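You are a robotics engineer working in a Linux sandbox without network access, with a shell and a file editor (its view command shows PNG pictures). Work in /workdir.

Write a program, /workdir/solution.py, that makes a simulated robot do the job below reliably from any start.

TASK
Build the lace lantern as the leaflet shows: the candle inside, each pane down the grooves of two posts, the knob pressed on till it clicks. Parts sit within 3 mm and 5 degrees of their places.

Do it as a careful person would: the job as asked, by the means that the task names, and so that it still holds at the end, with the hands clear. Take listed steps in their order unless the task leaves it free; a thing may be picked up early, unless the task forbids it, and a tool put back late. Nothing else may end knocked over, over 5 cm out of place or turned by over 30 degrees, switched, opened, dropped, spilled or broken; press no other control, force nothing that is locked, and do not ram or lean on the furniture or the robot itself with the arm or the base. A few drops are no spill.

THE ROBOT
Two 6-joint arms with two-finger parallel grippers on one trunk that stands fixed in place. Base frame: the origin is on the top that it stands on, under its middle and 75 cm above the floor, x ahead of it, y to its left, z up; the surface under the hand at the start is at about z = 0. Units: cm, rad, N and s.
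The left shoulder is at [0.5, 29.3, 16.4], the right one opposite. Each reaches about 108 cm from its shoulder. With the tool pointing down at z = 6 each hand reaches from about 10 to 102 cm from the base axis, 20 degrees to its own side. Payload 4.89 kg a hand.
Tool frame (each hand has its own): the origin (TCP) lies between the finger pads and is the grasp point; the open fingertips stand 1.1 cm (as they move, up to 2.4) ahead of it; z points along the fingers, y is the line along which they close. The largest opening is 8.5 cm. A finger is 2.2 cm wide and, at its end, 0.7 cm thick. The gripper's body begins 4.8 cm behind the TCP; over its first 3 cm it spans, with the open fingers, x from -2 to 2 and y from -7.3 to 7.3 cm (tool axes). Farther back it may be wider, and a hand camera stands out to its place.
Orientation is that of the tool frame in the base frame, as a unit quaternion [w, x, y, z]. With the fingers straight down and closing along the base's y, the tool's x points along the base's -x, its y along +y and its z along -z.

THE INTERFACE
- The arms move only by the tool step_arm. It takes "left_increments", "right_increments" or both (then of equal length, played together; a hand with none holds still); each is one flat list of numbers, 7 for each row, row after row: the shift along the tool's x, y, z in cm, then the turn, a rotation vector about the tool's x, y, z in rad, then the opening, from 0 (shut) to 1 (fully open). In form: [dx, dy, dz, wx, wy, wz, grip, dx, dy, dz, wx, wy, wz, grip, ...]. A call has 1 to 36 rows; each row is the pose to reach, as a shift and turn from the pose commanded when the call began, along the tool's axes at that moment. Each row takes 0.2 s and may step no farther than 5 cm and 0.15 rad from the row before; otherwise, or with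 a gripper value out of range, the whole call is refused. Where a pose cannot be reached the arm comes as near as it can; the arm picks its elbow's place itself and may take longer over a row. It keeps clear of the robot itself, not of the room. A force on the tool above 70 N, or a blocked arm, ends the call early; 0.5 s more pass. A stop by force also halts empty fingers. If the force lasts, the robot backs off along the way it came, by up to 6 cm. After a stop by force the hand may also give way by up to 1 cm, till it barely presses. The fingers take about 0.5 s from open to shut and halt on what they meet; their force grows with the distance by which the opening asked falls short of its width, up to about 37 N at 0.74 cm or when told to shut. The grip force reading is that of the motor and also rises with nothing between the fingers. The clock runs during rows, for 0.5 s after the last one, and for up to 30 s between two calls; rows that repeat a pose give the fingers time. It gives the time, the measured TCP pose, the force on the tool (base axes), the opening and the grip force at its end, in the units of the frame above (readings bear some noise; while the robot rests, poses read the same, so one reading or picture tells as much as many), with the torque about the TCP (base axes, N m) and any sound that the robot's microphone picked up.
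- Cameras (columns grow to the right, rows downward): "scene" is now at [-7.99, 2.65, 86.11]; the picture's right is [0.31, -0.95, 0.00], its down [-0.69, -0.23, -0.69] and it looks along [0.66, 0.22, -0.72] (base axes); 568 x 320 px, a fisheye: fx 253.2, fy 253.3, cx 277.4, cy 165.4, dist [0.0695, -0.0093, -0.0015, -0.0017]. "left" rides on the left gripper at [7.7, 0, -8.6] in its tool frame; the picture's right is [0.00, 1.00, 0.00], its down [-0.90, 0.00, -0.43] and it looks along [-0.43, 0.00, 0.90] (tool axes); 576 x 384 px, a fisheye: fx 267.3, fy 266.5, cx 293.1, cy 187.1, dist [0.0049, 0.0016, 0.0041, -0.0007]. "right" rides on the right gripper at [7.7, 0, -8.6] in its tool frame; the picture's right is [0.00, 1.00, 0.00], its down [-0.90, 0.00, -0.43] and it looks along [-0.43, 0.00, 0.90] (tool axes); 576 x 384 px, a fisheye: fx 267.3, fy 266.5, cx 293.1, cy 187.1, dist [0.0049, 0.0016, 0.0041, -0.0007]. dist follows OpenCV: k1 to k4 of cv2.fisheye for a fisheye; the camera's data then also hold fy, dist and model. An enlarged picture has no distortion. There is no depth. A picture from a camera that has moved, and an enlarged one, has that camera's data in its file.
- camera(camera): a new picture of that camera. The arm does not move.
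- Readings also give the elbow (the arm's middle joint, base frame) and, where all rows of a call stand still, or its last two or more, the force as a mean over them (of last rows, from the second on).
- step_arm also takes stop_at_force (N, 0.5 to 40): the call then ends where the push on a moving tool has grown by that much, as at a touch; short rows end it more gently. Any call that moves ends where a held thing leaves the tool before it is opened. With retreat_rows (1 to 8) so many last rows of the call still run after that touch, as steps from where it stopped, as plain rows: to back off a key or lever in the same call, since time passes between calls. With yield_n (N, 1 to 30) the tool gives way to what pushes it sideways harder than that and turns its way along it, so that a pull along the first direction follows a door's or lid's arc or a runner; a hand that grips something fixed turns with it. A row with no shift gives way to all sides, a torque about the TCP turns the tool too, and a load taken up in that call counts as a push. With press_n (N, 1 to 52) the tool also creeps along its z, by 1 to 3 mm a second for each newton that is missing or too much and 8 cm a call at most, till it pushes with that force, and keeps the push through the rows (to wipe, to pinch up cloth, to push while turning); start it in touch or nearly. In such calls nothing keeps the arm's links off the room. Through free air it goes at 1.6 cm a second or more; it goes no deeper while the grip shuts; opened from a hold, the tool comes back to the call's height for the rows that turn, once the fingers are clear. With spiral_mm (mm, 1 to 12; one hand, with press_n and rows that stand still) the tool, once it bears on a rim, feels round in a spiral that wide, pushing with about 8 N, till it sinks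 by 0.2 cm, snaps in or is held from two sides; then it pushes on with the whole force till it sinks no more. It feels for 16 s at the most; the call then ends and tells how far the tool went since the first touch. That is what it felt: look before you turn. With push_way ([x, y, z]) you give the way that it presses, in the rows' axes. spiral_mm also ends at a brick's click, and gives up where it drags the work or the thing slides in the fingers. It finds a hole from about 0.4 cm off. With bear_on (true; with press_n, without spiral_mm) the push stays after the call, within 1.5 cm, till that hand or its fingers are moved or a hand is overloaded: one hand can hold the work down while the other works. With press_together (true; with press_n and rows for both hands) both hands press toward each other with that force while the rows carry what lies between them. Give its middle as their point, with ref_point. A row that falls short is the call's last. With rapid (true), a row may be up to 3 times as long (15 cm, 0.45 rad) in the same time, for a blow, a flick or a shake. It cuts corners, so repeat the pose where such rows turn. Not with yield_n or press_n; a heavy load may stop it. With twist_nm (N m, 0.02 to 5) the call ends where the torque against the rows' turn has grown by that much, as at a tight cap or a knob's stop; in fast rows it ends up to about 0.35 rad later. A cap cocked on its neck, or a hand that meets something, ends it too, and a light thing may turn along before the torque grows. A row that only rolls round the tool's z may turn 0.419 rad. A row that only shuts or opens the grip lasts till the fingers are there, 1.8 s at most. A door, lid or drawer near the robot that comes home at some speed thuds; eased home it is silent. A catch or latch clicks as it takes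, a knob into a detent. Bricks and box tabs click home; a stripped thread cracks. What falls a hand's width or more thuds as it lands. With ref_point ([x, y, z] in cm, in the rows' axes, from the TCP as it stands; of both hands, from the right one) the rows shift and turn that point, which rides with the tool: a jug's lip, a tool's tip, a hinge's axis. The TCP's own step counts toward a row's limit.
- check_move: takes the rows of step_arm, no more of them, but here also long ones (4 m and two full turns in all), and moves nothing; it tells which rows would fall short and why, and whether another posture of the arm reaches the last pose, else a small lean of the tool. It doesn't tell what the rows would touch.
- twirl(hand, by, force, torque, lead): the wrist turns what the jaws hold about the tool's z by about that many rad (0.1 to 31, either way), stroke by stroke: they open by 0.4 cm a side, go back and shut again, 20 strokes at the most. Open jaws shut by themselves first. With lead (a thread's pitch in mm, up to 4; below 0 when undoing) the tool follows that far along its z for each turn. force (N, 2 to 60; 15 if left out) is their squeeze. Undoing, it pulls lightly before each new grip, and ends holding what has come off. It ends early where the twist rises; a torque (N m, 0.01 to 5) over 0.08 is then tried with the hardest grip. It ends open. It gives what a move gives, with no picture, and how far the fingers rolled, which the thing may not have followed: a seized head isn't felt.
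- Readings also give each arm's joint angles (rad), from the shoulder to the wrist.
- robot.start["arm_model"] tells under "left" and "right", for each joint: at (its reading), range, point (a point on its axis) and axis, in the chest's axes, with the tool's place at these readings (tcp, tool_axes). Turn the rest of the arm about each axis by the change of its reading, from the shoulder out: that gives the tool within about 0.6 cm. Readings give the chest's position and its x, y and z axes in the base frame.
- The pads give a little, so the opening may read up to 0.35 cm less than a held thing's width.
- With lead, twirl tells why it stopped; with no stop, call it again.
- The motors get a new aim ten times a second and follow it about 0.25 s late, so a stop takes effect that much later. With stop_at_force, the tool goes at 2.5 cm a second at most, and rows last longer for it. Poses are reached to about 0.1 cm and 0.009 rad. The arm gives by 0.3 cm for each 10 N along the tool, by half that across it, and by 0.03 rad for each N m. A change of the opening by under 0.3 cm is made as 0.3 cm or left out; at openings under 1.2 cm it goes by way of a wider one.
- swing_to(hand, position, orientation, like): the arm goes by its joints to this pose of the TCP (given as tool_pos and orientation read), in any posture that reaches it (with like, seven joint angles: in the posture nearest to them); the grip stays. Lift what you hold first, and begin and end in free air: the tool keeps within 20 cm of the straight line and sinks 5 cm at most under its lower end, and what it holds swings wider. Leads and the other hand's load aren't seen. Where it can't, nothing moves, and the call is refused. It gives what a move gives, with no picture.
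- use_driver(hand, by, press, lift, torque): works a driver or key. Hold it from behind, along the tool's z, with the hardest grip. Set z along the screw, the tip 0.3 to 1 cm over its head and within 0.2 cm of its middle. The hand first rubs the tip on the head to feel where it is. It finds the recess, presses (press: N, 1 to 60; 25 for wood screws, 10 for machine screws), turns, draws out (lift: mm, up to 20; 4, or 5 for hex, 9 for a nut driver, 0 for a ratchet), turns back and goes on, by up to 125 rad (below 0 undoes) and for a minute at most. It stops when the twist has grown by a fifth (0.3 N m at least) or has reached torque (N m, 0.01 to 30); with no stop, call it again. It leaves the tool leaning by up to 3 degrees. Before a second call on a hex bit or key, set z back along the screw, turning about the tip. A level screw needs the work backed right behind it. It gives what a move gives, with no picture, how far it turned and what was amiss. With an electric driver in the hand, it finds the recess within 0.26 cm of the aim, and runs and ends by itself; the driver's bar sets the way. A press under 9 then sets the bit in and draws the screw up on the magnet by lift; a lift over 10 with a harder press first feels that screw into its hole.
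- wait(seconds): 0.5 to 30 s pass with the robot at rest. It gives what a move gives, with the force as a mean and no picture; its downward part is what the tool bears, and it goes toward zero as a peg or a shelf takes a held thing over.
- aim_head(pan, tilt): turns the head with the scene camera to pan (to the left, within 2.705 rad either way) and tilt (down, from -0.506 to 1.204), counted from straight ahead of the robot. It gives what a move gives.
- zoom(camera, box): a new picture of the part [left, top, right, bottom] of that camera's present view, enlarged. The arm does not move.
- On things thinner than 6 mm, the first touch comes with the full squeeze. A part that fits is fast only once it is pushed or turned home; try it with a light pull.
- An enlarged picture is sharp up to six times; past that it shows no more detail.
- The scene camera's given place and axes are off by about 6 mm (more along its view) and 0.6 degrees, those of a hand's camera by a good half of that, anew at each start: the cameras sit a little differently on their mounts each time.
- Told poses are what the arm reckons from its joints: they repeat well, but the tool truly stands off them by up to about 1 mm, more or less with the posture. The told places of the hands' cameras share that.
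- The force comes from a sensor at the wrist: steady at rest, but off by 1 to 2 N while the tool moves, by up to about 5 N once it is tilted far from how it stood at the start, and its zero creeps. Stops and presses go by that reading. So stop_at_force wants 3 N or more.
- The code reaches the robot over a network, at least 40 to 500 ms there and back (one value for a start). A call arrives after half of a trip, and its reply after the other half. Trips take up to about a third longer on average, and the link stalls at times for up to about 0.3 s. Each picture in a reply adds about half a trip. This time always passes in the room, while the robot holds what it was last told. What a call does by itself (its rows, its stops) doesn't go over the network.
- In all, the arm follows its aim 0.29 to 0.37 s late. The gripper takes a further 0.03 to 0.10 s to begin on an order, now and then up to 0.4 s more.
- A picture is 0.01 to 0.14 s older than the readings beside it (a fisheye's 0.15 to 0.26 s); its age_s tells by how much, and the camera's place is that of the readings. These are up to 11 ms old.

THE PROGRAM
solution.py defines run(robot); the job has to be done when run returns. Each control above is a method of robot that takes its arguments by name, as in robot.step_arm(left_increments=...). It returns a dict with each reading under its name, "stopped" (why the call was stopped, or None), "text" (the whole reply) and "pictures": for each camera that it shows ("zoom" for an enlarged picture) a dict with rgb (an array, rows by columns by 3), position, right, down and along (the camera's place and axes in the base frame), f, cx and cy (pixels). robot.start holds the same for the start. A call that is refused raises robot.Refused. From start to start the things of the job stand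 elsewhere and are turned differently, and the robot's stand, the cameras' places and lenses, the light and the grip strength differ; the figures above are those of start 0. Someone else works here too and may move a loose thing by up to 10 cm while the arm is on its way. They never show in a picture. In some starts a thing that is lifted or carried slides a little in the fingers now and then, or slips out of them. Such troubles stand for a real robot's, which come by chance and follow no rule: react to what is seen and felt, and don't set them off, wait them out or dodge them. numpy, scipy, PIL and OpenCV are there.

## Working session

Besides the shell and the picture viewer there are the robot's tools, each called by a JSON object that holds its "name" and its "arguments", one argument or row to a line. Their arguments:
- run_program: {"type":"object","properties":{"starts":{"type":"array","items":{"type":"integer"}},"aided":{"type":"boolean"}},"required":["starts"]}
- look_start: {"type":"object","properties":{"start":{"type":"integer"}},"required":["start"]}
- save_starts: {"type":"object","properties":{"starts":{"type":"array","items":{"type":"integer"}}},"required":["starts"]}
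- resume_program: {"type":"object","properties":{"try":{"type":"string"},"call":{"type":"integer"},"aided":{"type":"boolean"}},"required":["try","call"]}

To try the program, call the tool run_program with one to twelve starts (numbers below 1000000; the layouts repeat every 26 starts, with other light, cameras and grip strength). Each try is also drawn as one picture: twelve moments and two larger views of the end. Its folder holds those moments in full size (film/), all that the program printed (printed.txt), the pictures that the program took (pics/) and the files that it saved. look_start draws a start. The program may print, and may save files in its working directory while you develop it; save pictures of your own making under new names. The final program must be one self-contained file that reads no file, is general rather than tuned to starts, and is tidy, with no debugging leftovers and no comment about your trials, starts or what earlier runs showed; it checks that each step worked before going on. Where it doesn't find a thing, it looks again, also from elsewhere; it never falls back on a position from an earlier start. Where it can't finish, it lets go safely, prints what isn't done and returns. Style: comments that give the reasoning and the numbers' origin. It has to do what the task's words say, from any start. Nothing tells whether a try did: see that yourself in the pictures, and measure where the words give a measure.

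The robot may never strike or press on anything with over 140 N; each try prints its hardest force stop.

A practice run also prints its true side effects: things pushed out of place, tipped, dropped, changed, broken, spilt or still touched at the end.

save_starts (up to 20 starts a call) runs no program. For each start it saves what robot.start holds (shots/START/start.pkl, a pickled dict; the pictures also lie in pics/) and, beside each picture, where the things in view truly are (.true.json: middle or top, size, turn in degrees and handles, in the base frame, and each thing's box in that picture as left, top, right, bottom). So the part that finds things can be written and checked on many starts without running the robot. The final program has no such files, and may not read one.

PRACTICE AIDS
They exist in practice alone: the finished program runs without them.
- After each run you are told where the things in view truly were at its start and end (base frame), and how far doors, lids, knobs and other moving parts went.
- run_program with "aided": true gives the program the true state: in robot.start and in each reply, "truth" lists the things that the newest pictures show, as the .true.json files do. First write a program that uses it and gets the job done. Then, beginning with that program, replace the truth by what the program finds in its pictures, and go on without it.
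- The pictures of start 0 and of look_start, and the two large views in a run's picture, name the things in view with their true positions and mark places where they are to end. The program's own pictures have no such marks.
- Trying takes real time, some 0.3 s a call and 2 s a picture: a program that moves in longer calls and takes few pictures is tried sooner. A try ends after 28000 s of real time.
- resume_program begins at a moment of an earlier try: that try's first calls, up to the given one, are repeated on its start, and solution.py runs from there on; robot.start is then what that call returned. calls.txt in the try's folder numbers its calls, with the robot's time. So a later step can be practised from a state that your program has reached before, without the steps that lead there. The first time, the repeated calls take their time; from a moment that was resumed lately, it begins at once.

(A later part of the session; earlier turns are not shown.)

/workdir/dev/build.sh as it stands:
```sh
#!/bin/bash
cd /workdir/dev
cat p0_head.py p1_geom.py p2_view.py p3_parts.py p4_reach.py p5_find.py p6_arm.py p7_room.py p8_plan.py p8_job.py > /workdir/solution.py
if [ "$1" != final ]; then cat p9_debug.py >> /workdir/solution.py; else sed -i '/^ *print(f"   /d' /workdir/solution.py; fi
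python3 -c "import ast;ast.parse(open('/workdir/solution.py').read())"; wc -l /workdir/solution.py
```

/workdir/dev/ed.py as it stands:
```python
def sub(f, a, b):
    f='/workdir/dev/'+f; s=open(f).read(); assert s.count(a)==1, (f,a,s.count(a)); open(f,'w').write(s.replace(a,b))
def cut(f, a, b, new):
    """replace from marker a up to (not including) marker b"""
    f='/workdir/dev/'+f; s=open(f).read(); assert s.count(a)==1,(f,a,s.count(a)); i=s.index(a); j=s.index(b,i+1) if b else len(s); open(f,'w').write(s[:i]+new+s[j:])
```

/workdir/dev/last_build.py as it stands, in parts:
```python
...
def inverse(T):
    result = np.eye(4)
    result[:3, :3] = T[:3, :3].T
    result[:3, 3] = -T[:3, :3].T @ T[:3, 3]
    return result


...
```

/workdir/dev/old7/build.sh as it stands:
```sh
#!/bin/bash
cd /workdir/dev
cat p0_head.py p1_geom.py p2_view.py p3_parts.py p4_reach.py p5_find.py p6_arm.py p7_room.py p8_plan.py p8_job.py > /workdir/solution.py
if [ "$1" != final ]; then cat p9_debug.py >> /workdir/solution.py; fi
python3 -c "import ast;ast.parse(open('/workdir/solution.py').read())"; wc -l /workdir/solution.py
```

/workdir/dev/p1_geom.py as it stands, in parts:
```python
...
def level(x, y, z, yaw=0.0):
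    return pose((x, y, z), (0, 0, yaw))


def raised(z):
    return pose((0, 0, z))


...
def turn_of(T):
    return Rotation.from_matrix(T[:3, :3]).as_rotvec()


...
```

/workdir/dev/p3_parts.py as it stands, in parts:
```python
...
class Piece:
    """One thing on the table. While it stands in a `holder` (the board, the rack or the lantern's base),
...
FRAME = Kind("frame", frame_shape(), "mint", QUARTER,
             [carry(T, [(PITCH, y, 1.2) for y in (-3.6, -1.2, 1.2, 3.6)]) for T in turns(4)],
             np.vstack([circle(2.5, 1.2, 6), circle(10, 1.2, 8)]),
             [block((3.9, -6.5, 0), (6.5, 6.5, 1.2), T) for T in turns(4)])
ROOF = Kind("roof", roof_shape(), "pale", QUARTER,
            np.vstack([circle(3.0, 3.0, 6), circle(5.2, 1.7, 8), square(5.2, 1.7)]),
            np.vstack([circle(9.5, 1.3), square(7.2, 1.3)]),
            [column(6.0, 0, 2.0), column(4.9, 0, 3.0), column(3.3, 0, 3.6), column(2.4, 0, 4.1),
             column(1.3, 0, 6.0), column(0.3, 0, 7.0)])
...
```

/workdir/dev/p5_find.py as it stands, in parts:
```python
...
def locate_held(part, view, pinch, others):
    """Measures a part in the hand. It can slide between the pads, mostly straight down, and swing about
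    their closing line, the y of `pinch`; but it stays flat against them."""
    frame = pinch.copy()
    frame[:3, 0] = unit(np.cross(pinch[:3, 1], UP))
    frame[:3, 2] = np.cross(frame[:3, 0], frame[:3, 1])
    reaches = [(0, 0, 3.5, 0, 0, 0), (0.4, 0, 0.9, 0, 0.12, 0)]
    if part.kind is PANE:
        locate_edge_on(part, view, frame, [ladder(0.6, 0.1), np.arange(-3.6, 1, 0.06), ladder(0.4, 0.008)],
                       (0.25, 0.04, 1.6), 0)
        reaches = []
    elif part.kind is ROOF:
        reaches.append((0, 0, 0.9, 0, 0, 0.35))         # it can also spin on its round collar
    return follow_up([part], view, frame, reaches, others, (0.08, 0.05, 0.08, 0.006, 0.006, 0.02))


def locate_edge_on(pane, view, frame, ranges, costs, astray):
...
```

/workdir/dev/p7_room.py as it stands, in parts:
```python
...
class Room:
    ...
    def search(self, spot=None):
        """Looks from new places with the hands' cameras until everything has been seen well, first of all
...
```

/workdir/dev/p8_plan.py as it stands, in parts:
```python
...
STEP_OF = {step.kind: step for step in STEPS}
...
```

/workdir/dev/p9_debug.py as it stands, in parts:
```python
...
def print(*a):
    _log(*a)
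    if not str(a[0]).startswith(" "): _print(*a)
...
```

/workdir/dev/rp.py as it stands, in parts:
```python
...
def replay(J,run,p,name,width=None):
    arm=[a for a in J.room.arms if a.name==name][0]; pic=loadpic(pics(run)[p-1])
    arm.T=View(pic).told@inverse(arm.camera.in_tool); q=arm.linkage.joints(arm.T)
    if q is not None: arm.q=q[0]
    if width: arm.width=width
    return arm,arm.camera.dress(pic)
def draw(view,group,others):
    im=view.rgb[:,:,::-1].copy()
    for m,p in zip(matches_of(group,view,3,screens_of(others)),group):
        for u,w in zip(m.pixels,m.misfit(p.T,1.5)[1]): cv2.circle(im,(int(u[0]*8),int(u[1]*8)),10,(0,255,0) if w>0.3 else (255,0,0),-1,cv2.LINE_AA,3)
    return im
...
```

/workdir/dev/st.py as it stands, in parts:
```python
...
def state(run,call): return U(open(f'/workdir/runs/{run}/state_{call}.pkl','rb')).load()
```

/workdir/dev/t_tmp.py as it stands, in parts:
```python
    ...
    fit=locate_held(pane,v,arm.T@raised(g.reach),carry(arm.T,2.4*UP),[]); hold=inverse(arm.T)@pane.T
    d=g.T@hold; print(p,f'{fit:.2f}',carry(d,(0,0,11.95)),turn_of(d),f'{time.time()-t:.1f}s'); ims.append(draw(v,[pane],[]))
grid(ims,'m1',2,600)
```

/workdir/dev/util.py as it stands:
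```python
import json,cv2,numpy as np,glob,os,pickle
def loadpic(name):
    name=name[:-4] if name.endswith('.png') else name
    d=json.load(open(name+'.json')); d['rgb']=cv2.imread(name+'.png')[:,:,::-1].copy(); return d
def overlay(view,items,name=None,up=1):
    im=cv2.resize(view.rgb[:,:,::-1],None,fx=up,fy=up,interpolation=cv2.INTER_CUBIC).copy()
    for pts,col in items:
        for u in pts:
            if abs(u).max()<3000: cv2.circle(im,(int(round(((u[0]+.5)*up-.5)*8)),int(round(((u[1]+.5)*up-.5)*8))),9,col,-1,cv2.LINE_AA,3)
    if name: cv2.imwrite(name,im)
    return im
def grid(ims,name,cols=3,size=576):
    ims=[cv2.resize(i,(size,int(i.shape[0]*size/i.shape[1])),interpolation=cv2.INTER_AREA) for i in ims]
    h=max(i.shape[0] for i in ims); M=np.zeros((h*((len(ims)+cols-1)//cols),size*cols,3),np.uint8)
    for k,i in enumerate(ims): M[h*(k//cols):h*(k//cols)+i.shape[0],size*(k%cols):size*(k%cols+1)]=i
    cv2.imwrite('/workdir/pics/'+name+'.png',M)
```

View /workdir/pics/m1.png

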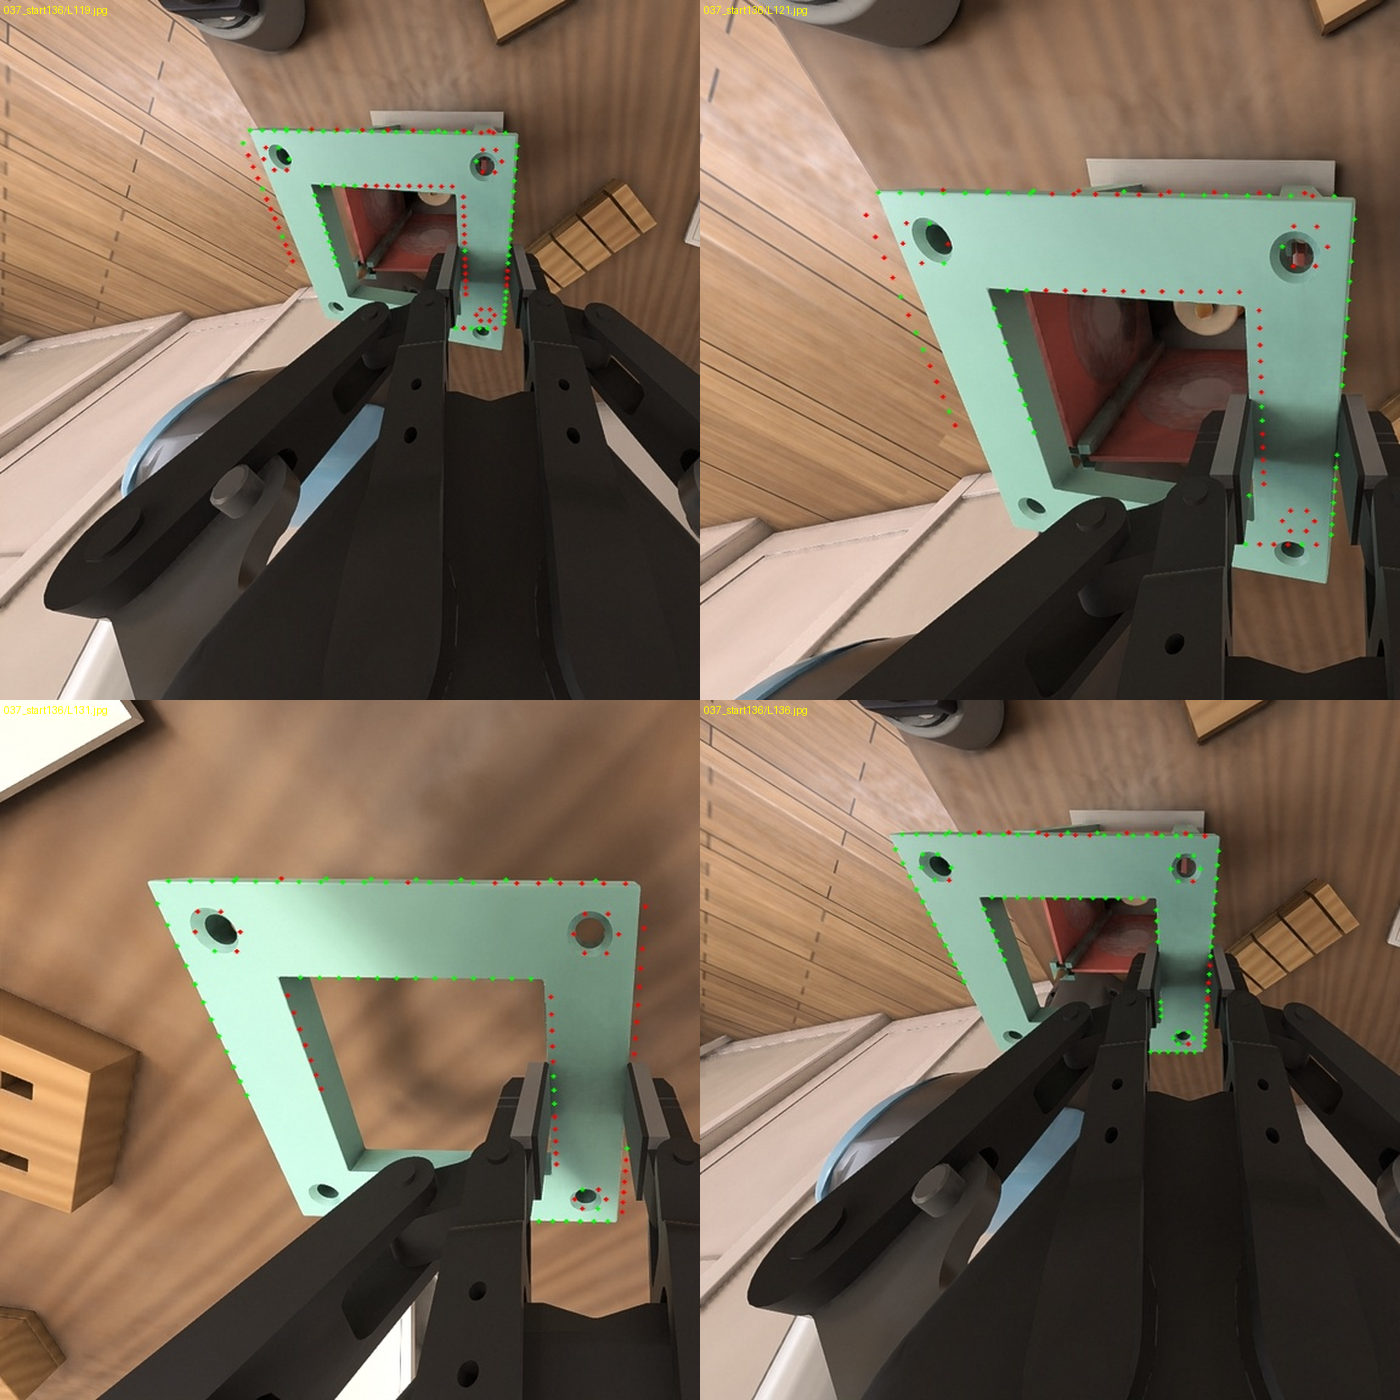

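```bash
cd /workdir/dev; cat lib.py st.py rp.py t_hp.py | cut -c1-220; ls /workdir/runs/037_start136 | grep state | tr '\n' ' '; ls /workdir/runs/037_start136/pics | sed -n '185,200p'
```

```text
import os
for _p in ('p1_geom','p2_view','p3_parts','p4_reach','p5_find','p6_arm','p7_room','p8_plan','p8_job'):
    if os.path.exists(f'/workdir/dev/{_p}.py'): exec(compile(open(f'/workdir/dev/{_p}.py').read(),_p,'exec'))
from truth import things,start
from util import *
import time
np.set_printoptions(precision=3,suppress=True,linewidth=170)
NAMES={'lantern base':BASE,'candle cup':CUP,'flameless candle':CANDLE,'corner post':POST,'lace pane':PANE,'top frame':FRAME,'lantern roof':ROOF,'roof knob':KNOB,'leaflet':LEAFLET,'pane rack':RACK,'post board':BOARD}
def true_pieces(T):
    P=[Piece(NAMES[t['name']],level(*t['centre'][:2],t['foot_top_z'][0],np.radians(t['yaw']))) for t in T if t['name'] in NAMES]
    for h,k in ((RACK,PANE),(BOARD,POST)):
        parts=[p for p in P if p.kind is k]
        if not any(p.kind is h for p in P): P.append(Piece(h,level(*np.mean([p.T[:2,3] for p in parts],0),0,yaw_of(parts[0].T))))
        H=[q for q in P if q.kind is h][0]
        for p in parts: p.holder=H; p.place=inverse(H.T)@p.T
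    return P
from lib import *
import pickle
class U(pickle.Unpickler):
    def persistent_load(self,p):
        if p[0]=='kind': return next(k for k in globals().values() if isinstance(k,Kind) and k.name==p[1])
        if p[0]=='step': return next(k for k in STEPS if k.kind.name==p[1])
        return None if p[0] in('robot','img') else globals()[p[1]]
def state(run,call): return U(open(f'/workdir/runs/{run}/state_{call}.pkl','rb')).load()
exec(open('/workdir/dev/st.py').read())
import glob,re
def pics(run): return sorted(glob.glob(f'/workdir/runs/{run}/pics/*.png'),key=lambda f:int(f.split('/')[-1].split('_')[0]))[3:]
def replay(J,run,p,name,width=None):
    arm=[a for a in J.room.arms if a.name==name][0]; pic=loadpic(pics(run)[p-1])
    arm.T=View(pic).told@inverse(arm.camera.in_tool); q=arm.linkage.joints(arm.T)
    if q is not None: arm.q=q[0]
    if width: arm.width=width
    return arm,arm.camera.dress(pic)
def draw(view,group,others):
    im=view.rgb[:,:,::-1].copy()
    for m,p in zip(matches_of(group,view,3,screens_of(others)),group):
        for u,w in zip(m.pixels,m.misfit(p.T,1.5)[1]): cv2.circle(im,(int(u[0]*8),int(u[1]*8)),10,(0,255,0) if w>0.3 else (255,0,0),-1,cv2.LINE_AA,3)
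    return im
def fmt(T): return f"[{T[0,3]:.2f} {T[1,3]:.2f} {T[2,3]:.2f} yaw {np.degrees(yaw_of(T)):.1f} tilt {np.degrees(tilt_of(T)):.1f}]"
def pane_looks(run):
    """(state call, arm, picture of the rack look, picture of the close look)"""
    out=[];st=None
    for l in open(f'/workdir/runs/{run}/log.txt'):
        m=re.search(r' c(\d+) STATE',l)
        if m: st=int(m[1]); first=None
        m=re.search(r'fetch pane (\w+)',l)
        if m: name=m[1]
        m=re.search(r'anding#\d+ p(\d+) pane rack',l)
        if m and st: first=int(m[1])
        m=re.search(r'stored#\d+ p(\d+) panex1 fit ([\d.]+).*-> \[(\S+) (\S+)',l)
        if m and st and first: out.append((st,name,first,int(m[1]),float(m[2]),np.array([float(m[3]),float(m[4])])))
    return out
exec(open('/workdir/dev/rp.py').read())
import sys
# replay held-pane looks: each from the nominal hold; compare with the height told by the touch

rows=[]
for f in sorted(sum((glob.glob(f'/workdir/runs/{p}*/log.txt') for p in sys.argv[1:]),[])):
    run=f.split('/')[-2]; looks=[]; st=None
    for l in open(f):
        m=re.search(r' c(\d+) STATE',l)
        if m: st=int(m[1])
        m=re.search(r'deliver pane (\w+) to base.*tilt (\S+)\]',l)
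        if m: name,looks,rise,lean=m[1],[],0,float(m[2])
        m=re.search(r'e_held#\d+ p(\d+) panex1 .* d \[\s*(\S+)\s+(\S+)\s+(\S+?)\s*\]',l)
        if m: looks.append(int(m[1])); rise-=float(m[4])
        m=re.search(r'touched pane proud (\S+)',l)
        if m and len(looks)==2 and lean<1:
            J=state(run,st); g=STEP_OF[PANE].upright[0]; true=rise-float(m[1]); out=[]
            for _ in (0,):
                for p in looks:
                    arm,v=replay(J,run,p,name,0.27); pane=Piece(PANE,arm.T@inverse(g.T)); z=pane.T.copy()
                    fit=locate_held(pane,v,arm.T@raised(g.reach),[]); d=(inverse(z)@pane.T); out+=[d[2,3]-true,d[0,3],fit]
            rows.append(out)
            if max(abs(out[3]),abs(out[0]))>0.25 or abs(true)>0.3: print(run,st,f'true {true:.2f}',np.round(out,2),flush=True)
rows=np.array(rows); print(len(rows),'mean',rows.mean(0).round(2),'\nstd',rows.std(0).round(2))
state_106.pkl state_127.pkl state_148.pkl state_169.pkl state_192.pkl state_214.pkl state_237.pkl state_260.pkl state_275.pkl state_300.pkl state_323.pkl state_342.pkl state_351.pkl state_362.pkl state_373.pkl state_394.pkl state_415.pkl state_60.pkl state_85.pkl 356_zoom.json
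356_zoom.png
359_zoom.json
359_zoom.png
367_zoom.json
367_zoom.png
370_zoom.json
370_zoom.png
373_zoom.json
373_zoom.png
380_zoom.json
380_zoom.png
383_zoom.json
383_zoom.png
390_zoom.json
390_zoom.png
```

```bash
cd /workdir/dev; cat > e2.py <<'EOF'
from ed import *
sub('p5_find.py','''    elif part.kind is ROOF:
        reaches.append((0, 0, 0.9, 0, 0, 0.35))         # it can also spin on its round collar
''','''    elif part.kind is ROOF:
        reaches.append((0, 0, 0.9, 0, 0, 0.35))         # it can also spin on its round collar
    elif part.kind is FRAME:
        reaches[0] = (0, 0, 1.0, 0.2, 0, 0)             # only 1.2 cm thick and held off its middle, it can droop
''')
EOF
cp p5_find.py /tmp/p5_before.py; python3 e2.py
cat > t_fr.py <<'EOF'
exec(open('/workdir/dev/rp.py').read())
import sys
ims=[];n=0
for f in sorted(sum((glob.glob(f'/workdir/runs/{p}*/log.txt') for p in sys.argv[1:]),[])):
    run=f.split('/')[-2]; st=None; first=True
    for l in open(f):
        m=re.search(r' c(\d+) STATE',l)
        if m: st=int(m[1])
        m=re.search(r'deliver frame (\w+) to \w+ width (\S+)',l)
        if m: name,width=m[1],float(m[2])
        m=re.search(r'e_held#(\d+) p(\d+) framex1 fit (\S+) .*-> \[(\S+) (\S+) (\S+) yaw (\S+)',l)
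        if m:
            J=state(run,st); arm,v=replay(J,run,int(m[2]),name,2.6)
            logged=level(*map(float,m.groups()[3:6]),np.radians(float(m[7])))
            g=min(STEP_OF[FRAME].upright,key=lambda g:np.linalg.norm((arm.T@inverse(g.T)-logged)*[10,10,10,1]))
            fr=Piece(FRAME,arm.T@inverse(g.T)); z=fr.T.copy(); t=time.time()
            fit=locate_held(fr,v,arm.T@raised(g.reach),[]); d=inverse(z)@fr.T; n+=1
            if fit<0.6 or float(m[3])<0.6 or np.linalg.norm(turn_of(d))>0.02:
                print(run,m[1],'w',width,'old',m[3],f'new {fit:.2f}',d[:3,3],turn_of(d),f'{time.time()-t:.1f}s',flush=True); ims.append(draw(v,[fr],[]))
print(n)
for i,im in enumerate(ims[:4]): cv2.imwrite(f'/tmp/f{i}.png',im)
EOF
timeout 550 python3 t_fr.py 037_ 036_ 035_ 033_
```

```text
035_start105 105 w 2.6 old 0.57 new 0.60 [0.029 0.023 0.061] [-0.001  0.001  0.002] 0.1s
035_start108 116 w 2.61 old 0.60 new 0.60 [ 0.015 -0.01  -0.011] [ 0.002  0.001 -0.002] 0.2s
035_start113 112 w 2.59 old 0.53 new 0.55 [ 0.024 -0.01  -0.763] [ 0.002 -0.025  0.005] 0.1s
035_start113 114 w 2.59 old 0.59 new 0.61 [ 0.023 -0.082 -0.777] [ 0.005 -0.024  0.002] 0.2s
037_start136 119 w 2.72 old 0.41 new 0.70 [ 0.198 -0.001 -1.19 ] [ 0.004 -0.185  0.   ] 0.2s
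037_start136 121 w 2.72 old 0.38 new 0.71 [ 0.215 -0.002 -1.176] [ 0.007 -0.186  0.   ] 0.2s
037_start136 123 w 2.6 old 0.33 new 0.67 [ 0.043  0.002 -0.597] [ 0.003 -0.064  0.   ] 0.2s
037_start136 125 w 2.6 old 0.35 new 0.68 [ 0.038  0.002 -0.596] [ 0.002 -0.063 -0.   ] 0.2s
037_start136 127 w 2.6 old 0.38 new 0.64 [ 0.043  0.005 -0.595] [ 0.002 -0.061 -0.   ] 0.2s
037_start136 129 w 2.6 old 0.36 new 0.66 [ 0.041  0.007 -0.59 ] [ 0.002 -0.06  -0.   ] 0.2s
037_start136 131 w 2.6 old 0.44 new 0.70 [ 0.007 -0.015 -0.761] [ 0.001 -0.02   0.001] 0.2s
037_start136 132 w 2.6 old 0.48 new 0.71 [-0.003  0.001 -0.765] [ 0.002 -0.021 -0.   ] 0.1s
100
```

```bash
cd /workdir/dev; cat > e3.py <<'EOF'
from ed import *
sub('p5_find.py','''    their closing line, the y of `pinch`; but it stays flat against them."""''','''    their closing line, the y of `pinch`; but as a rule it stays flat against them."""''')
EOF
python3 e3.py; ./build.sh
```

```text
2667 /workdir/solution.py
```

{"name": "run_program", "arguments": {
  "starts": [142,143,144,145,146,147,148,149,150,151,152,153]
}}

```text
start 142: the program ran to its end; ended at 531 s after 327 calls; force stops 0; side effects: none; picture: runs/038_start142/film.png
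truly, at the start (base frame, cm): lantern base middle [13.7, -10.7, 1.1], turned 41.0 degrees; candle cup middle [29.9, 30.0, 0.9], turned -146.0 degrees; flameless candle middle [7.1, 24.0, 3.2], turned -151.0 degrees; corner post middle [17.3, 10.4, 8.0], turned -68.0 degrees; lace pane middle [30.7, -28.7, 6.6], turned -42.0 degrees; corner post middle [22.9, 12.7, 8.0], turned 22.0 degrees; lace pane middle [33.7, -25.4, 6.6], turned -42.0 degrees; corner post middle [19.6, 4.9, 8.0], turned -68.0 degrees; lace pane middle [36.7, -22.0, 6.6], turned -42.0 degrees; corner post middle [25.1, 7.1, 8.0], turned -158.0 degrees; lace pane middle [39.7, -18.7, 6.6], turned -42.0 degrees; top frame middle [38.5, 2.0, 0.6], turned -77.0 degrees; lantern roof middle [41.4, -43.9, 3.5], turned -80.0 degrees; roof knob middle [49.6, -32.4, 1.6], turned -95.0 degrees; leaflet middle [60.3, -4.8, 13.3], turned -78.0 degrees; pane rack middle [35.2, -23.7, 1.5], turned -42.0 degrees
truly, at the end (base frame, cm): lantern base middle [13.7, -10.7, 1.1], turned 41.0 degrees; candle cup middle [13.6, -10.7, 2.5], turned 135.0 degrees; flameless candle middle [13.7, -10.8, 5.6], turned -170.0 degrees; corner post middle [6.3, -10.3, 8.0], turned -49.0 degrees; lace pane middle [9.7, -14.2, 8.2], turned -49.0 degrees; corner post middle [13.2, -18.1, 8.0], turned 41.0 degrees; lace pane middle [17.6, -7.2, 8.2], turned -48.0 degrees; corner post middle [21.0, -11.2, 8.0], turned 131.0 degrees; lace pane middle [10.2, -6.8, 8.2], turned -139.0 degrees; corner post middle [14.1, -3.4, 8.0], turned -138.0 degrees; lace pane middle [17.1, -14.6, 8.2], turned -139.0 degrees; top frame middle [13.7, -10.8, 14.8], turned -49.0 degrees; lantern roof middle [13.7, -10.9, 18.1], turned -139.0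 degrees; roof knob middle [13.7, -10.9, 22.2], turned -114.0 degrees; post board middle [21.2, 8.7, 1.1], turned -68.0 degrees
The lantern is built, and the knob has clicked.
END real 657 cpu 59 pics 92

start 143: the program ran to its end; ended at 495 s after 341 calls; force stops 0; side effects: none; picture: runs/038_start143/film.png
truly, at the start (base frame, cm): lantern base middle [30.5, 2.8, 1.1], turned -79.0 degrees; candle cup middle [18.3, 32.6, 0.9], turned -80.0 degrees; flameless candle middle [49.4, 42.6, 3.2], turned 179.0 degrees; corner post middle [13.6, 18.9, 8.0], turned -98.0 degrees; lace pane middle [29.8, -24.8, 6.6], turned -48.0 degrees; corner post middle [19.5, 18.1, 8.0], turned -8.0 degrees; lace pane middle [33.1, -21.8, 6.6], turned -48.0 degrees; corner post middle [12.7, 13.0, 8.0], turned -98.0 degrees; lace pane middle [36.5, -18.8, 6.6], turned -48.0 degrees; corner post middle [18.7, 12.1, 8.0], turned 172.0 degrees; lace pane middle [39.8, -15.8, 6.6], turned -48.0 degrees; top frame middle [38.2, 23.7, 0.6], turned -79.0 degrees; lantern roof middle [23.2, -38.5, 3.5], turned -178.0 degrees; roof knob middle [35.4, -32.1, 1.6], turned -103.0 degrees; leaflet middle [58.1, 5.2, 13.3], turned -81.0 degrees; pane rack middle [34.8, -20.3, 1.5], turned -48.0 degrees
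truly, at the end (base frame, cm): lantern base middle [30.5, 2.8, 1.1], turned -79.0 degrees; candle cup middle [30.5, 2.8, 2.5], turned -99.0 degrees; flameless candle middle [30.5, 2.8, 5.6], turned 130.0 degrees; corner post middle [36.6, -1.3, 8.0], turned 101.0 degrees; lace pane middle [35.6, 3.8, 8.2], turned -79.0 degrees; corner post middle [26.4, -3.3, 8.0], turned 11.0 degrees; lace pane middle [31.5, -2.3, 8.2], turned 11.0 degrees; corner post middle [24.4, 6.9, 8.0], turned -80.0 degrees; lace pane middle [29.6, 7.9, 8.2], turned 11.0 degrees; corner post middle [34.6, 8.9, 8.0], turned -169.0 degrees; lace pane middle [25.4, 1.8, 8.2], turned -79.0 degrees; top frame middle [30.5, 2.7, 14.8], turned -79.0 degrees; lantern roof middle [30.5, 2.8, 18.1], turned -169.0 degrees; roof knob middle [30.5, 2.8, 22.2], turned -93.0 degrees; leaflet middle [58.1, 5.2, 13.3], turned -81.0 degrees; post board middle [16.1, 15.6, 1.1], turned -98.0 degrees
The lantern is built, and the knob has clicked.
END real 611 cpu 63 pics 97

start 144: the program ran to its end; ended at 589 s after 335 calls; force stops 0; side effects: none; picture: runs/038_start144/film.png
truly, at the start (base frame, cm): lantern base middle [30.5, -11.3, 1.1], turned -79.0 degrees; candle cup middle [34.1, 30.9, 0.9], turned 179.0 degrees; flameless candle middle [9.2, 15.6, 3.2], turned 80.0 degrees; corner post middle [14.8, 8.4, 8.0], turned -83.0 degrees; lace pane middle [32.9, -26.6, 6.6], turned -95.0 degrees; corner post middle [20.8, 9.2, 8.0], turned 7.0 degrees; lace pane middle [37.4, -26.9, 6.6], turned -95.0 degrees; corner post middle [15.6, 2.5, 8.0], turned -83.0 degrees; lace pane middle [41.9, -27.3, 6.6], turned -95.0 degrees; corner post middle [21.5, 3.3, 8.0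], turned -173.0 degrees; lace pane middle [46.4, -27.6, 6.6], turned -95.0 degrees; top frame middle [38.2, 9.6, 0.6], turned -79.0 degrees; lantern roof middle [44.6, -47.1, 3.5], turned -134.0 degrees; roof knob middle [25.5, -35.4, 1.6], turned -151.0 degrees; leaflet middle [59.7, -1.7, 13.3], turned -73.0 degrees; pane rack middle [39.7, -27.1, 1.5], turned -95.0 degrees
truly, at the end (base frame, cm): lantern base middle [30.5, -11.3, 1.1], turned -79.0 degrees; candle cup middle [30.5, -11.3, 2.5], turned 131.0 degrees; flameless candle middle [30.5, -11.3, 5.6], turned 31.0 degrees; corner post middle [24.4, -7.2, 8.0], turned -79.0 degrees; lace pane middle [31.5, -16.4, 8.2], turned 11.0 degrees; corner post middle [26.4, -17.4, 8.0], turned 11.0 degrees; corner post middle [36.6, -15.4, 8.0], turned 101.0 degrees; corner post middle [34.6, -5.2, 8.0], turned -168.0 degrees; lace pane middle [25.4, -12.3, 8.2], turned -79.0 degrees; top frame middle [30.5, -11.2, 14.8], turned -79.0 degrees; lantern roof middle [30.5, -11.3, 18.1], turned -79.0 degrees; roof knob middle [30.5, -11.3, 22.2], turned -110.0 degrees; leaflet middle [42.6, 90.9, 13.3], turned -79.0 degrees; leaflet middle [59.7, -1.7, 13.3], turned -73.0 degrees; pane rack middle [39.7, -27.1, 1.5], turned -95.0 degrees; post board middle [18.2, 5.9, 1.1], turned -82.0 degrees
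Trying again: the cup isn't where it was.
The lantern is built, and the knob has clicked.
END real 630 cpu 62 pics 99

start 145: the program ran to its end; ended at 519 s after 322 calls; force stops 0; side effects: none; picture: runs/038_start145/film.png
truly, at the start (base frame, cm): lantern base middle [16.1, -13.9, 1.1], turned -41.0 degrees; candle cup middle [14.5, 2.7, 0.9], turned -80.0 degrees; flameless candle middle [38.3, 38.5, 3.2], turned -74.0 degrees; corner post middle [17.5, 16.6, 8.0], turned -63.0 degrees; lace pane middle [30.6, -26.6, 6.6], turned -84.0 degrees; corner post middle [22.9, 19.4, 8.0], turned 27.0 degrees; lace pane middle [35.0, -26.2, 6.6], turned -84.0 degrees; corner post middle [20.3, 11.3, 8.0], turned -63.0 degrees; lace pane middle [39.5, -25.7, 6.6], turned -84.0 degrees; corner post middle [25.6, 14.0, 8.0], turned -153.0 degrees; lace pane middle [44.0, -25.3, 6.6], turned -84.0 degrees; top frame middle [38.2, 16.6, 0.6], turned -79.0 degrees; lantern roof middle [59.9, -40.3, 3.5], turned -47.0 degrees; leaflet middle [60.2, -0.8, 13.3], turned -81.0 degrees; pane rack middle [37.3, -26.0, 1.5], turned -84.0 degrees
truly, at the end (base frame, cm): lantern base middle [16.1, -13.9, 1.1], turned -41.0 degrees; flameless candle middle [16.2, -14.0, 5.6], turned -145.0 degrees; corner post middle [23.5, -13.4, 8.0], turned 139.0 degrees; lace pane middle [20.1, -17.3, 8.2], turned -131.0 degrees; corner post middle [8.8, -14.5, 8.0], turned -41.0 degrees; lace pane middle [19.5, -10.0, 8.2], turned -40.0 degrees; corner post middle [16.7, -21.3, 8.0], turned 49.0 degrees; lace pane middle [12.7, -17.9, 8.2], turned -40.0 degrees; corner post middle [15.6, -6.6, 8.0], turned -130.0 degrees; lace pane middle [12.2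, -10.6, 8.2], turned -131.0 degrees; top frame middle [16.2, -14.0, 14.8], turned -131.0 degrees; lantern roof middle [16.2, -14.0, 18.1], turned -131.0 degrees; roof knob middle [16.2, -14.0, 22.2], turned 29.0 degrees; pane rack middle [37.2, -26.0, 1.5], turned -84.0 degrees
The lantern is built, and the knob has clicked.
END real 606 cpu 59 pics 92

start 146: the program ran to its end; ended at 520 s after 323 calls; force stops 0; side effects: none; picture: runs/038_start146/film.png
truly, at the start (base frame, cm): lantern base middle [30.5, -4.2, 1.1], turned -79.0 degrees; candle cup middle [23.6, 37.4, 0.9], turned 127.0 degrees; flameless candle middle [9.3, 6.1, 3.2], turned -159.0 degrees; corner post middle [18.6, 18.6, 8.0], turned -88.0 degrees; lace pane middle [28.9, -27.2, 6.6], turned -44.0 degrees; corner post middle [24.6, 18.8, 8.0], turned 2.0 degrees; lace pane middle [32.0, -24.0, 6.6], turned -44.0 degrees; corner post middle [18.9, 12.6, 8.0], turned -88.0 degrees; lace pane middle [35.2, -20.8, 6.6], turned -44.0 degrees; corner post middle [24.9, 12.8, 8.0], turned -178.0 degrees; lace pane middle [38.3, -17.5, 6.6], turned -44.0 degrees; top frame middle [38.2, 16.6, 0.6], turned -79.0 degrees; lantern roof middle [46.3, -33.5, 3.5], turned -128.0 degrees; roof knob middle [15.6, -11.8, 1.6], turned 140.0 degrees; leaflet middle [57.8, 6.1, 13.3], turned -88.0 degrees; pane rack middle [33.6, -22.4, 1.5], turned -44.0 degrees
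truly, at the end (base frame, cm): lantern base middle [30.5, -4.2, 1.1], turned -79.0 degrees; candle cup middle [30.6, -4.2, 2.5], turned 109.0 degrees; flameless candle middle [30.6, -4.2, 5.6], turned -178.0 degrees; corner post middle [36.6, -8.3, 8.0], turned 101.0 degrees; lace pane middle [25.4, -5.2, 8.2], turned -79.0 degrees; corner post middle [26.4, -10.3, 8.0], turned 11.0 degrees; lace pane middle [35.7, -3.2, 8.2], turned -79.0 degrees; corner post middle [24.4, -0.1, 8.0], turned -80.0 degrees; lace pane middle [31.5, -9.3, 8.2], turned 11.0 degrees; corner post middle [34.6, 1.9, 8.0], turned -169.0 degrees; lace pane middle [29.5, 0.9, 8.2], turned 11.0 degrees; top frame middle [30.6, -4.1, 14.8], turned -79.0 degrees; lantern roof middle [30.5, -4.1, 18.1], turned -79.0 degrees; roof knob middle [30.5, -4.1, 22.2], turned 121.0 degrees; pane rack middle [33.6, -22.4, 1.5], turned -44.0 degrees; leaflet middle [57.8, 6.1, 13.3], turned -88.0 degrees
The lantern is built, and the knob has clicked.
END real 607 cpu 64 pics 91

start 147: the program ran to its end; ended at 490 s after 317 calls; force stops 0; side effects: none; picture: runs/038_start147/film.png
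truly, at the start (base frame, cm): lantern base middle [30.5, -11.3, 1.1], turned -79.0 degrees; candle cup middle [32.9, 32.1, 0.9], turned 149.0 degrees; flameless candle middle [26.4, 18.5, 3.2], turned 35.0 degrees; corner post middle [17.1, 11.5, 8.0], turned -106.0 degrees; lace pane middle [34.8, -32.0, 6.6], turned -75.0 degrees; corner post middle [22.9, 9.8, 8.0], turned -16.0 degrees; lace pane middle [39.2, -30.8, 6.6], turned -75.0 degrees; corner post middle [15.4, 5.7, 8.0], turned -106.0 degrees; lace pane middle [43.5, -29.7, 6.6], turned -75.0 degrees; corner post middle [21.2, 4.1, 8.0], turned 164.0 degrees; lace pane middle [47.9, -28.5, 6.6], turned -75.0 degrees; top frame middle [38.2, 9.6, 0.6], turned -79.0 degrees; lantern roof middle [44.9, -52.1, 3.5], turned 132.0 degrees; roof knob middle [23.3, -39.2, 1.6], turned 22.0 degrees; leaflet middle [59.6, -1.1, 13.3], turned -73.0 degrees; pane rack middle [41.3, -30.2, 1.5], turned -75.0 degrees
truly, at the end (base frame, cm): lantern base middle [30.5, -11.3, 1.1], turned -79.0 degrees; candle cup middle [30.6, -11.3, 2.5], turned 129.0 degrees; flameless candle middle [30.5, -11.2, 5.6], turned 16.0 degrees; corner post middle [26.4, -17.4, 8.0], turned 11.0 degrees; lace pane middle [31.5, -16.4, 8.2], turned -169.0 degrees; corner post middle [24.4, -7.2, 8.0], turned -79.0 degrees; lace pane middle [35.6, -10.4, 8.2], turned -79.0 degrees; corner post middle [34.6, -5.2, 8.0], turned -169.0 degrees; lace pane middle [29.5, -6.2, 8.2], turned 11.0 degrees; corner post middle [36.6, -15.4, 8.0], turned 101.0 degrees; lace pane middle [25.4, -12.4, 8.2], turned -79.0 degrees; top frame middle [30.5, -11.4, 14.8], turned -79.0 degrees; lantern roof middle [30.6, -11.3, 18.1], turned -169.0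 degrees; roof knob middle [30.6, -11.3, 22.2], turned 64.0 degrees; leaflet middle [59.6, -1.1, 13.3], turned -73.0 degrees; post board middle [19.2, 7.9, 1.1], turned -106.0 degrees
The lantern is built, and the knob has clicked.
END real 613 cpu 60 pics 91

start 148: the program ran to its end; ended at 552 s after 338 calls; force stops 0; side effects: none; picture: runs/038_start148/film.png
truly, at the start (base frame, cm): lantern base middle [17.8, -10.5, 1.1], turned 25.0 degrees; candle cup middle [16.5, 27.7, 0.9], turned 19.0 degrees; flameless candle middle [2.8, 15.7, 3.2], turned -153.0 degrees; corner post middle [18.9, 16.5, 8.0], turned -66.0 degrees; lace pane middle [31.6, -22.3, 6.6], turned -62.0 degrees; corner post middle [24.4, 18.9, 8.0], turned 24.0 degrees; lace pane middle [35.6, -20.2, 6.6], turned -62.0 degrees; corner post middle [21.3, 11.0, 8.0], turned -66.0 degrees; lace pane middle [39.6, -18.1, 6.6], turned -62.0 degrees; corner post middle [26.8, 13.4, 8.0], turned -156.0 degrees; lace pane middle [43.6, -16.0, 6.6], turned -62.0 degrees; top frame middle [38.2, 16.6, 0.6], turned -79.0 degrees; lantern roof middle [53.7, -33.1, 3.5], turned 126.0 degrees; roof knob middle [21.9, -37.6, 1.6], turned 128.0 degrees; leaflet middle [61.0, 2.2, 13.3], turned -77.0 degrees; post board middle [22.9, 15.0, 1.1], turned -66.0 degrees
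truly, at the end (base frame, cm): lantern base middle [17.8, -10.5, 1.1], turned 25.0 degrees; lace pane middle [13.1, -12.7, 8.2], turned -65.0 degrees; corner post middle [10.9, -8.0, 8.0], turned -65.0 degrees; lace pane middle [22.5, -8.3, 8.2], turned -65.0 degrees; corner post middle [15.3, -17.4, 8.0], turned 25.0 degrees; lace pane middle [20.0, -15.2, 8.2], turned -155.0 degrees; corner post middle [20.4, -3.6, 8.0], turned -155.0 degrees; lace pane middle [15.7, -5.8, 8.2], turned -155.0 degrees; top frame middle [17.8, -10.5, 14.8], turned -65.0 degrees; lantern roof middle [17.9, -10.4, 18.1], turned -155.0 degrees; roof knob middle [17.9, -10.4, 22.2], turned -176.0 degrees
The lantern is built, and the knob has clicked.
END real 647 cpu 64 pics 94

start 149: the program ran to its end; ended at 511 s after 347 calls; force stops 0; side effects: none; picture: runs/038_start149/film.png
truly, at the start (base frame, cm): lantern base middle [23.0, -4.8, 1.1], turned -50.0 degrees; candle cup middle [-0.3, 25.4, 0.9], turned 115.0 degrees; flameless candle middle [12.2, 29.6, 3.2], turned 118.0 degrees; corner post middle [10.7, 9.9, 8.0], turned -48.0 degrees; lace pane middle [20.3, -31.0, 6.6], turned -49.0 degrees; corner post middle [15.1, 13.9, 8.0], turned 42.0 degrees; lace pane middle [23.7, -28.0, 6.6], turned -49.0 degrees; corner post middle [14.7, 5.4, 8.0], turned -48.0 degrees; lace pane middle [27.1, -25.1, 6.6], turned -49.0 degrees; corner post middle [19.2, 9.4, 8.0], turned -138.0 degrees; lace pane middle [30.5, -22.1, 6.6], turned -49.0 degrees; top frame middle [28.9, 24.8, 0.6], turned 122.0 degrees; lantern roof middle [43.7, -31.4, 3.5], turned 24.0 degrees; roof knob middle [7.3, -4.9, 1.6], turned 47.0 degrees; leaflet middle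 [54.2, 1.8, 13.3], turned -79.0 degrees; pane rack middle [25.4, -26.5, 1.5], turned -49.0 degrees
truly, at the end (base frame, cm): lantern base middle [23.0, -4.8, 1.1], turned -50.0 degrees; candle cup middle [23.0, -4.8, 2.5], turned 65.0 degrees; flameless candle middle [23.0, -4.8, 5.6], turned 128.0 degrees; corner post middle [30.3, -5.5, 8.0], turned 130.0 degrees; lace pane middle [19.6, -0.8, 8.2], turned 40.0 degrees; corner post middle [22.4, -12.2, 8.0], turned 40.0 degrees; lace pane middle [26.3, -8.9, 8.2], turned 40.0 degrees; corner post middle [15.7, -4.2, 8.0], turned -50.0 degrees; lace pane middle [27.0, -1.5, 8.2], turned -50.0 degrees; corner post middle [23.7, 2.5, 8.0], turned -141.0 degrees; lace pane middle [19.0, -8.2, 8.2], turned -50.0 degrees; top frame middle [23.0, -4.9, 14.8], turned 40.0 degrees; lantern roof middle [22.9, -4.9, 18.1], turned 40.0 degrees; roof knob middle [22.9, -4.9, 22.2], turned 58.0 degrees; pane rack middle [25.4, -26.5, 1.5], turned -49.0 degrees; post board middle [15.0, 9.6, 1.1], turned -48.0 degrees
The lantern is built, and the knob has clicked.
END real 636 cpu 62 pics 95

start 150: the program ran to its end; ended at 613 s after 382 calls; force stops 0; side effects: none; picture: runs/038_start150/film.png
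truly, at the start (base frame, cm): lantern base middle [30.5, -4.2, 1.1], turned -79.0 degrees; candle cup middle [21.5, 24.9, 0.9], turned -28.0 degrees; flameless candle middle [8.1, 22.3, 3.2], turned 60.0 degrees; corner post middle [11.5, 7.5, 8.0], turned -65.0 degrees; lace pane middle [27.0, -22.8, 6.6], turned -68.0 degrees; corner post middle [16.9, 10.1, 8.0], turned 25.0 degrees; lace pane middle [31.2, -21.1, 6.6], turned -68.0 degrees; corner post middle [14.0, 2.1, 8.0], turned -65.0 degrees; lace pane middle [35.4, -19.4, 6.6], turned -68.0 degrees; corner post middle [19.5, 4.7, 8.0], turned -155.0 degrees; lace pane middle [39.5, -17.7, 6.6], turned -68.0 degrees; top frame middle [38.2, 16.6, 0.6], turned -79.0 degrees; lantern roof middle [41.7, -41.9, 3.5], turned 85.0 degrees; roof knob middle [47.8, -27.3, 1.6], turned 137.0 degrees; leaflet middle [59.9, 0.0, 13.3], turned -80.0 degrees; pane rack middle [33.3, -20.3, 1.5], turned -68.0 degrees
truly, at the end (base frame, cm): lantern base middle [30.5, -4.2, 1.1], turned -79.0 degrees; corner post middle [36.6, -8.3, 8.0], turned 101.0 degrees; lace pane middle [31.5, -9.3, 8.2], turned 11.0 degrees; corner post middle [26.4, -10.3, 8.0], turned 10.0 degrees; lace pane middle [29.5, 0.9, 8.2], turned 11.0 degrees; corner post middle [24.4, -0.1, 8.0], turned -79.0 degrees; lace pane middle [35.6, -3.2, 8.2], turned -79.0 degrees; corner post middle [34.6, 1.9, 8.0], turned -168.0 degrees; lace pane middle [25.4, -5.2, 8.2], turned -79.0 degrees; top frame middle [30.5, -4.3, 14.8], turned -79.0 degrees; lantern roof middle [30.6, -4.2, 18.1], turned -169.0 degrees; roof knob middle [30.6, -4.2, 22.2], turned 178.0 degrees; pane rack middle [33.2, -20.3, 1.5], turned -68.0 degrees; post board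 middle [15.5, 6.1, 1.1], turned -65.0 degrees; leaflet middle [59.9, 0.0, 13.3], turned -80.0 degrees
Trying again: the post has slid in the fingers.
Trying again: the post left the fingers.
Trying again: the frame left the fingers.
The lantern is built, and the knob has clicked.
END real 688 cpu 75 pics 109

start 151: the program ran to its end; ended at 581 s after 323 calls; force stops 0; side effects: none; picture: runs/038_start151/film.png
truly, at the start (base frame, cm): lantern base middle [14.6, -6.6, 1.1], turned -42.0 degrees; candle cup middle [23.6, 32.2, 0.9], turned -124.0 degrees; flameless candle middle [8.3, 8.1, 3.2], turned 36.0 degrees; corner post middle [17.1, 18.8, 8.0], turned -93.0 degrees; lace pane middle [25.9, -24.2, 6.6], turned -58.0 degrees; corner post middle [23.0, 18.5, 8.0], turned -3.0 degrees; lace pane middle [29.7, -21.8, 6.6], turned -58.0 degrees; corner post middle [16.7, 12.9, 8.0], turned -93.0 degrees; lace pane middle [33.5, -19.4, 6.6], turned -58.0 degrees; corner post middle [22.7, 12.5, 8.0], turned 177.0 degrees; lace pane middle [37.3, -17.0, 6.6], turned -58.0 degrees; top frame middle [37.4, 9.5, 0.6], turned -62.0 degrees; lantern roof middle [48.4, -25.2, 3.5], turned -51.0 degrees; roof knob middle [30.9, -4.3, 1.6], turned 104.0 degrees; leaflet middle [61.3, 1.8, 13.3], turned -79.0 degrees; pane rack middle [31.6, -20.6, 1.5], turned -58.0 degrees
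truly, at the end (base frame, cm): lantern base middle [14.6, -6.6, 1.1], turned -42.0 degrees; candle cup middle [14.5, -6.5, 2.5], turned -136.0 degrees; flameless candle middle [14.5, -6.6, 5.6], turned 23.0 degrees; corner post middle [7.2, -6.9, 8.0], turned -42.0 degrees; lace pane middle [10.8, -3.1, 8.2], turned 48.0 degrees; corner post middle [14.9, -13.9, 8.0], turned 48.0 degrees; lace pane middle [18.5, -10.1, 8.2], turned -132.0 degrees; corner post middle [14.2, 0.8, 8.0], turned -132.0 degrees; lace pane middle [18.1, -2.7, 8.2], turned -42.0 degrees; corner post middle [21.9, -6.2, 8.0], turned 138.0 degrees; lace pane middle [11.1, -10.4, 8.2], turned -42.0 degrees; top frame middle [14.6, -6.6, 14.8], turned -42.0 degrees; lantern roof middle [14.6, -6.6, 18.1], turned -42.0 degrees; roof knob middle [14.6, -6.6, 22.2], turned 123.0 degrees; pane rack middle [31.8, -20.5, 1.5], turned -58.0 degrees; post board middle [19.9, 15.9, 1.1], turned -93.0 degrees
The lantern is built, and the knob has clicked.
END real 681 cpu 62 pics 95

start 152: the program ran to its end; ended at 593 s after 320 calls; force stops 0; side effects: none; picture: runs/038_start152/film.png
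truly, at the start (base frame, cm): lantern base middle [21.0, -21.8, 1.1], turned 40.0 degrees; candle cup middle [11.4, 12.8, 0.9], turned -13.0 degrees; flameless candle middle [20.3, 17.6, 3.2], turned -91.0 degrees; corner post middle [24.1, 4.8, 8.0], turned -68.0 degrees; lace pane middle [32.5, -31.9, 6.6], turned -76.0 degrees; corner post middle [29.7, 7.1, 8.0], turned 22.0 degrees; lace pane middle [36.9, -30.9, 6.6], turned -76.0 degrees; corner post middle [26.4, -0.8, 8.0], turned -68.0 degrees; lace pane middle [41.3, -29.8, 6.6], turned -76.0 degrees; corner post middle [31.9, 1.5, 8.0], turned -158.0 degrees; lace pane middle [45.6, -28.7, 6.6], turned -76.0 degrees; top frame middle [44.4, 16.9, 0.6], turned -52.0 degrees; lantern roof middle [55.1, -44.4, 3.5], turned -49.0 degrees; roof knob middle [46.5, -51.6, 1.6], turned 23.0 degrees; leaflet middle [64.2, -10.1, 13.3], turned -75.0 degrees; post board middle [28.0, 3.1, 1.1], turned -68.0 degrees
truly, at the end (base frame, cm): lantern base middle [21.0, -21.8, 1.1], turned 40.0 degrees; candle cup middle [21.0, -21.8, 2.5], turned -33.0 degrees; flameless candle middle [21.0, -21.7, 5.6], turned -111.0 degrees; corner post middle [28.3, -22.5, 8.0], turned 130.0 degrees; lace pane middle [24.9, -18.5, 8.2], turned -51.0 degrees; corner post middle [20.3, -29.1, 8.0], turned 40.0 degrees; lace pane middle [16.9, -25.2, 8.2], turned -51.0 degrees; corner post middle [13.7, -21.1, 8.0], turned -50.0 degrees; lace pane middle [17.7, -17.8, 8.2], turned -140.0 degrees; corner post middle [21.7, -14.5, 8.0], turned -140.0 degrees; lace pane middle [24.3, -25.8, 8.2], turned -140.0 degrees; top frame middle [21.0, -21.8, 14.8], turned -140.0 degrees; lantern roof middle [20.9, -21.9, 18.1], turned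 -50.0 degrees; roof knob middle [20.9, -21.9, 22.2], turned 3.0 degrees; pane rack middle [39.1, -30.3, 1.5], turned -76.0 degrees; post board middle [28.1, 3.2, 1.1], turned -68.0 degrees
The lantern is built, and the knob has clicked.
END real 643 cpu 58 pics 90

start 153: the program ran to its end; ended at 553 s after 328 calls; force stops 0; side effects: none; picture: runs/038_start153/film.png
truly, at the start (base frame, cm): lantern base middle [30.5, -4.2, 1.1], turned -65.0 degrees; candle cup middle [7.0, 20.9, 0.9], turned 175.0 degrees; flameless candle middle [9.9, 30.2, 3.2], turned 90.0 degrees; corner post middle [18.5, 15.8, 8.0], turned -79.0 degrees; lace pane middle [28.9, -25.2, 6.6], turned -64.0 degrees; corner post middle [24.3, 17.0, 8.0], turned 11.0 degrees; lace pane middle [33.0, -23.2, 6.6], turned -64.0 degrees; corner post middle [19.6, 10.0, 8.0], turned -79.0 degrees; lace pane middle [37.0, -21.2, 6.6], turned -64.0 degrees; corner post middle [25.5, 11.1, 8.0], turned -169.0 degrees; lace pane middle [41.0, -19.2, 6.6], turned -64.0 degrees; top frame middle [33.7, 26.0, 0.6], turned 128.0 degrees; lantern roof middle [53.3, -39.5, 3.5], turned 114.0 degrees; roof knob middle [22.6, -29.6, 1.6], turned 158.0 degrees; leaflet middle [57.5, 0.7, 13.3], turned -76.0 degrees; pane rack middle [35.0, -22.2, 1.5], turned -64.0 degrees
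truly, at the end (base frame, cm): lantern base middle [30.2, -3.9, 1.1], turned -65.0 degrees; candle cup middle [30.2, -3.9, 2.5], turned 142.0 degrees; flameless candle middle [30.1, -4.0, 5.6], turned 25.0 degrees; corner post middle [37.1, -6.4, 8.0], turned 115.0 degrees; lace pane middle [32.5, -8.7, 8.2], turned 25.0 degrees; corner post middle [27.7, -10.9, 8.0], turned 25.0 degrees; lace pane middle [28.0, 0.8, 8.2], turned 26.0 degrees; corner post middle [23.3, -1.4, 8.0], turned -64.0 degrees; lace pane middle [25.5, -6.1, 8.2], turned -65.0 degrees; corner post middle [32.7, 3.0, 8.0], turned -155.0 degrees; lace pane middle [34.9, -1.7, 8.2], turned -65.0 degrees; top frame middle [30.2, -3.9, 14.8], turned 116.0 degrees; lantern roof middle [30.2, -3.9, 18.1], turned -154.0 degrees; roof knob middle [30.2, -3.9, 22.2], turned -177.0 degrees; leaflet middle [57.5, 0.7, 13.3], turned -76.0 degrees; post board middle [22.0, 13.4, 1.1], turned -79.0 degrees
The lantern is built, and the knob has clicked.
END real 632 cpu 61 pics 93
```

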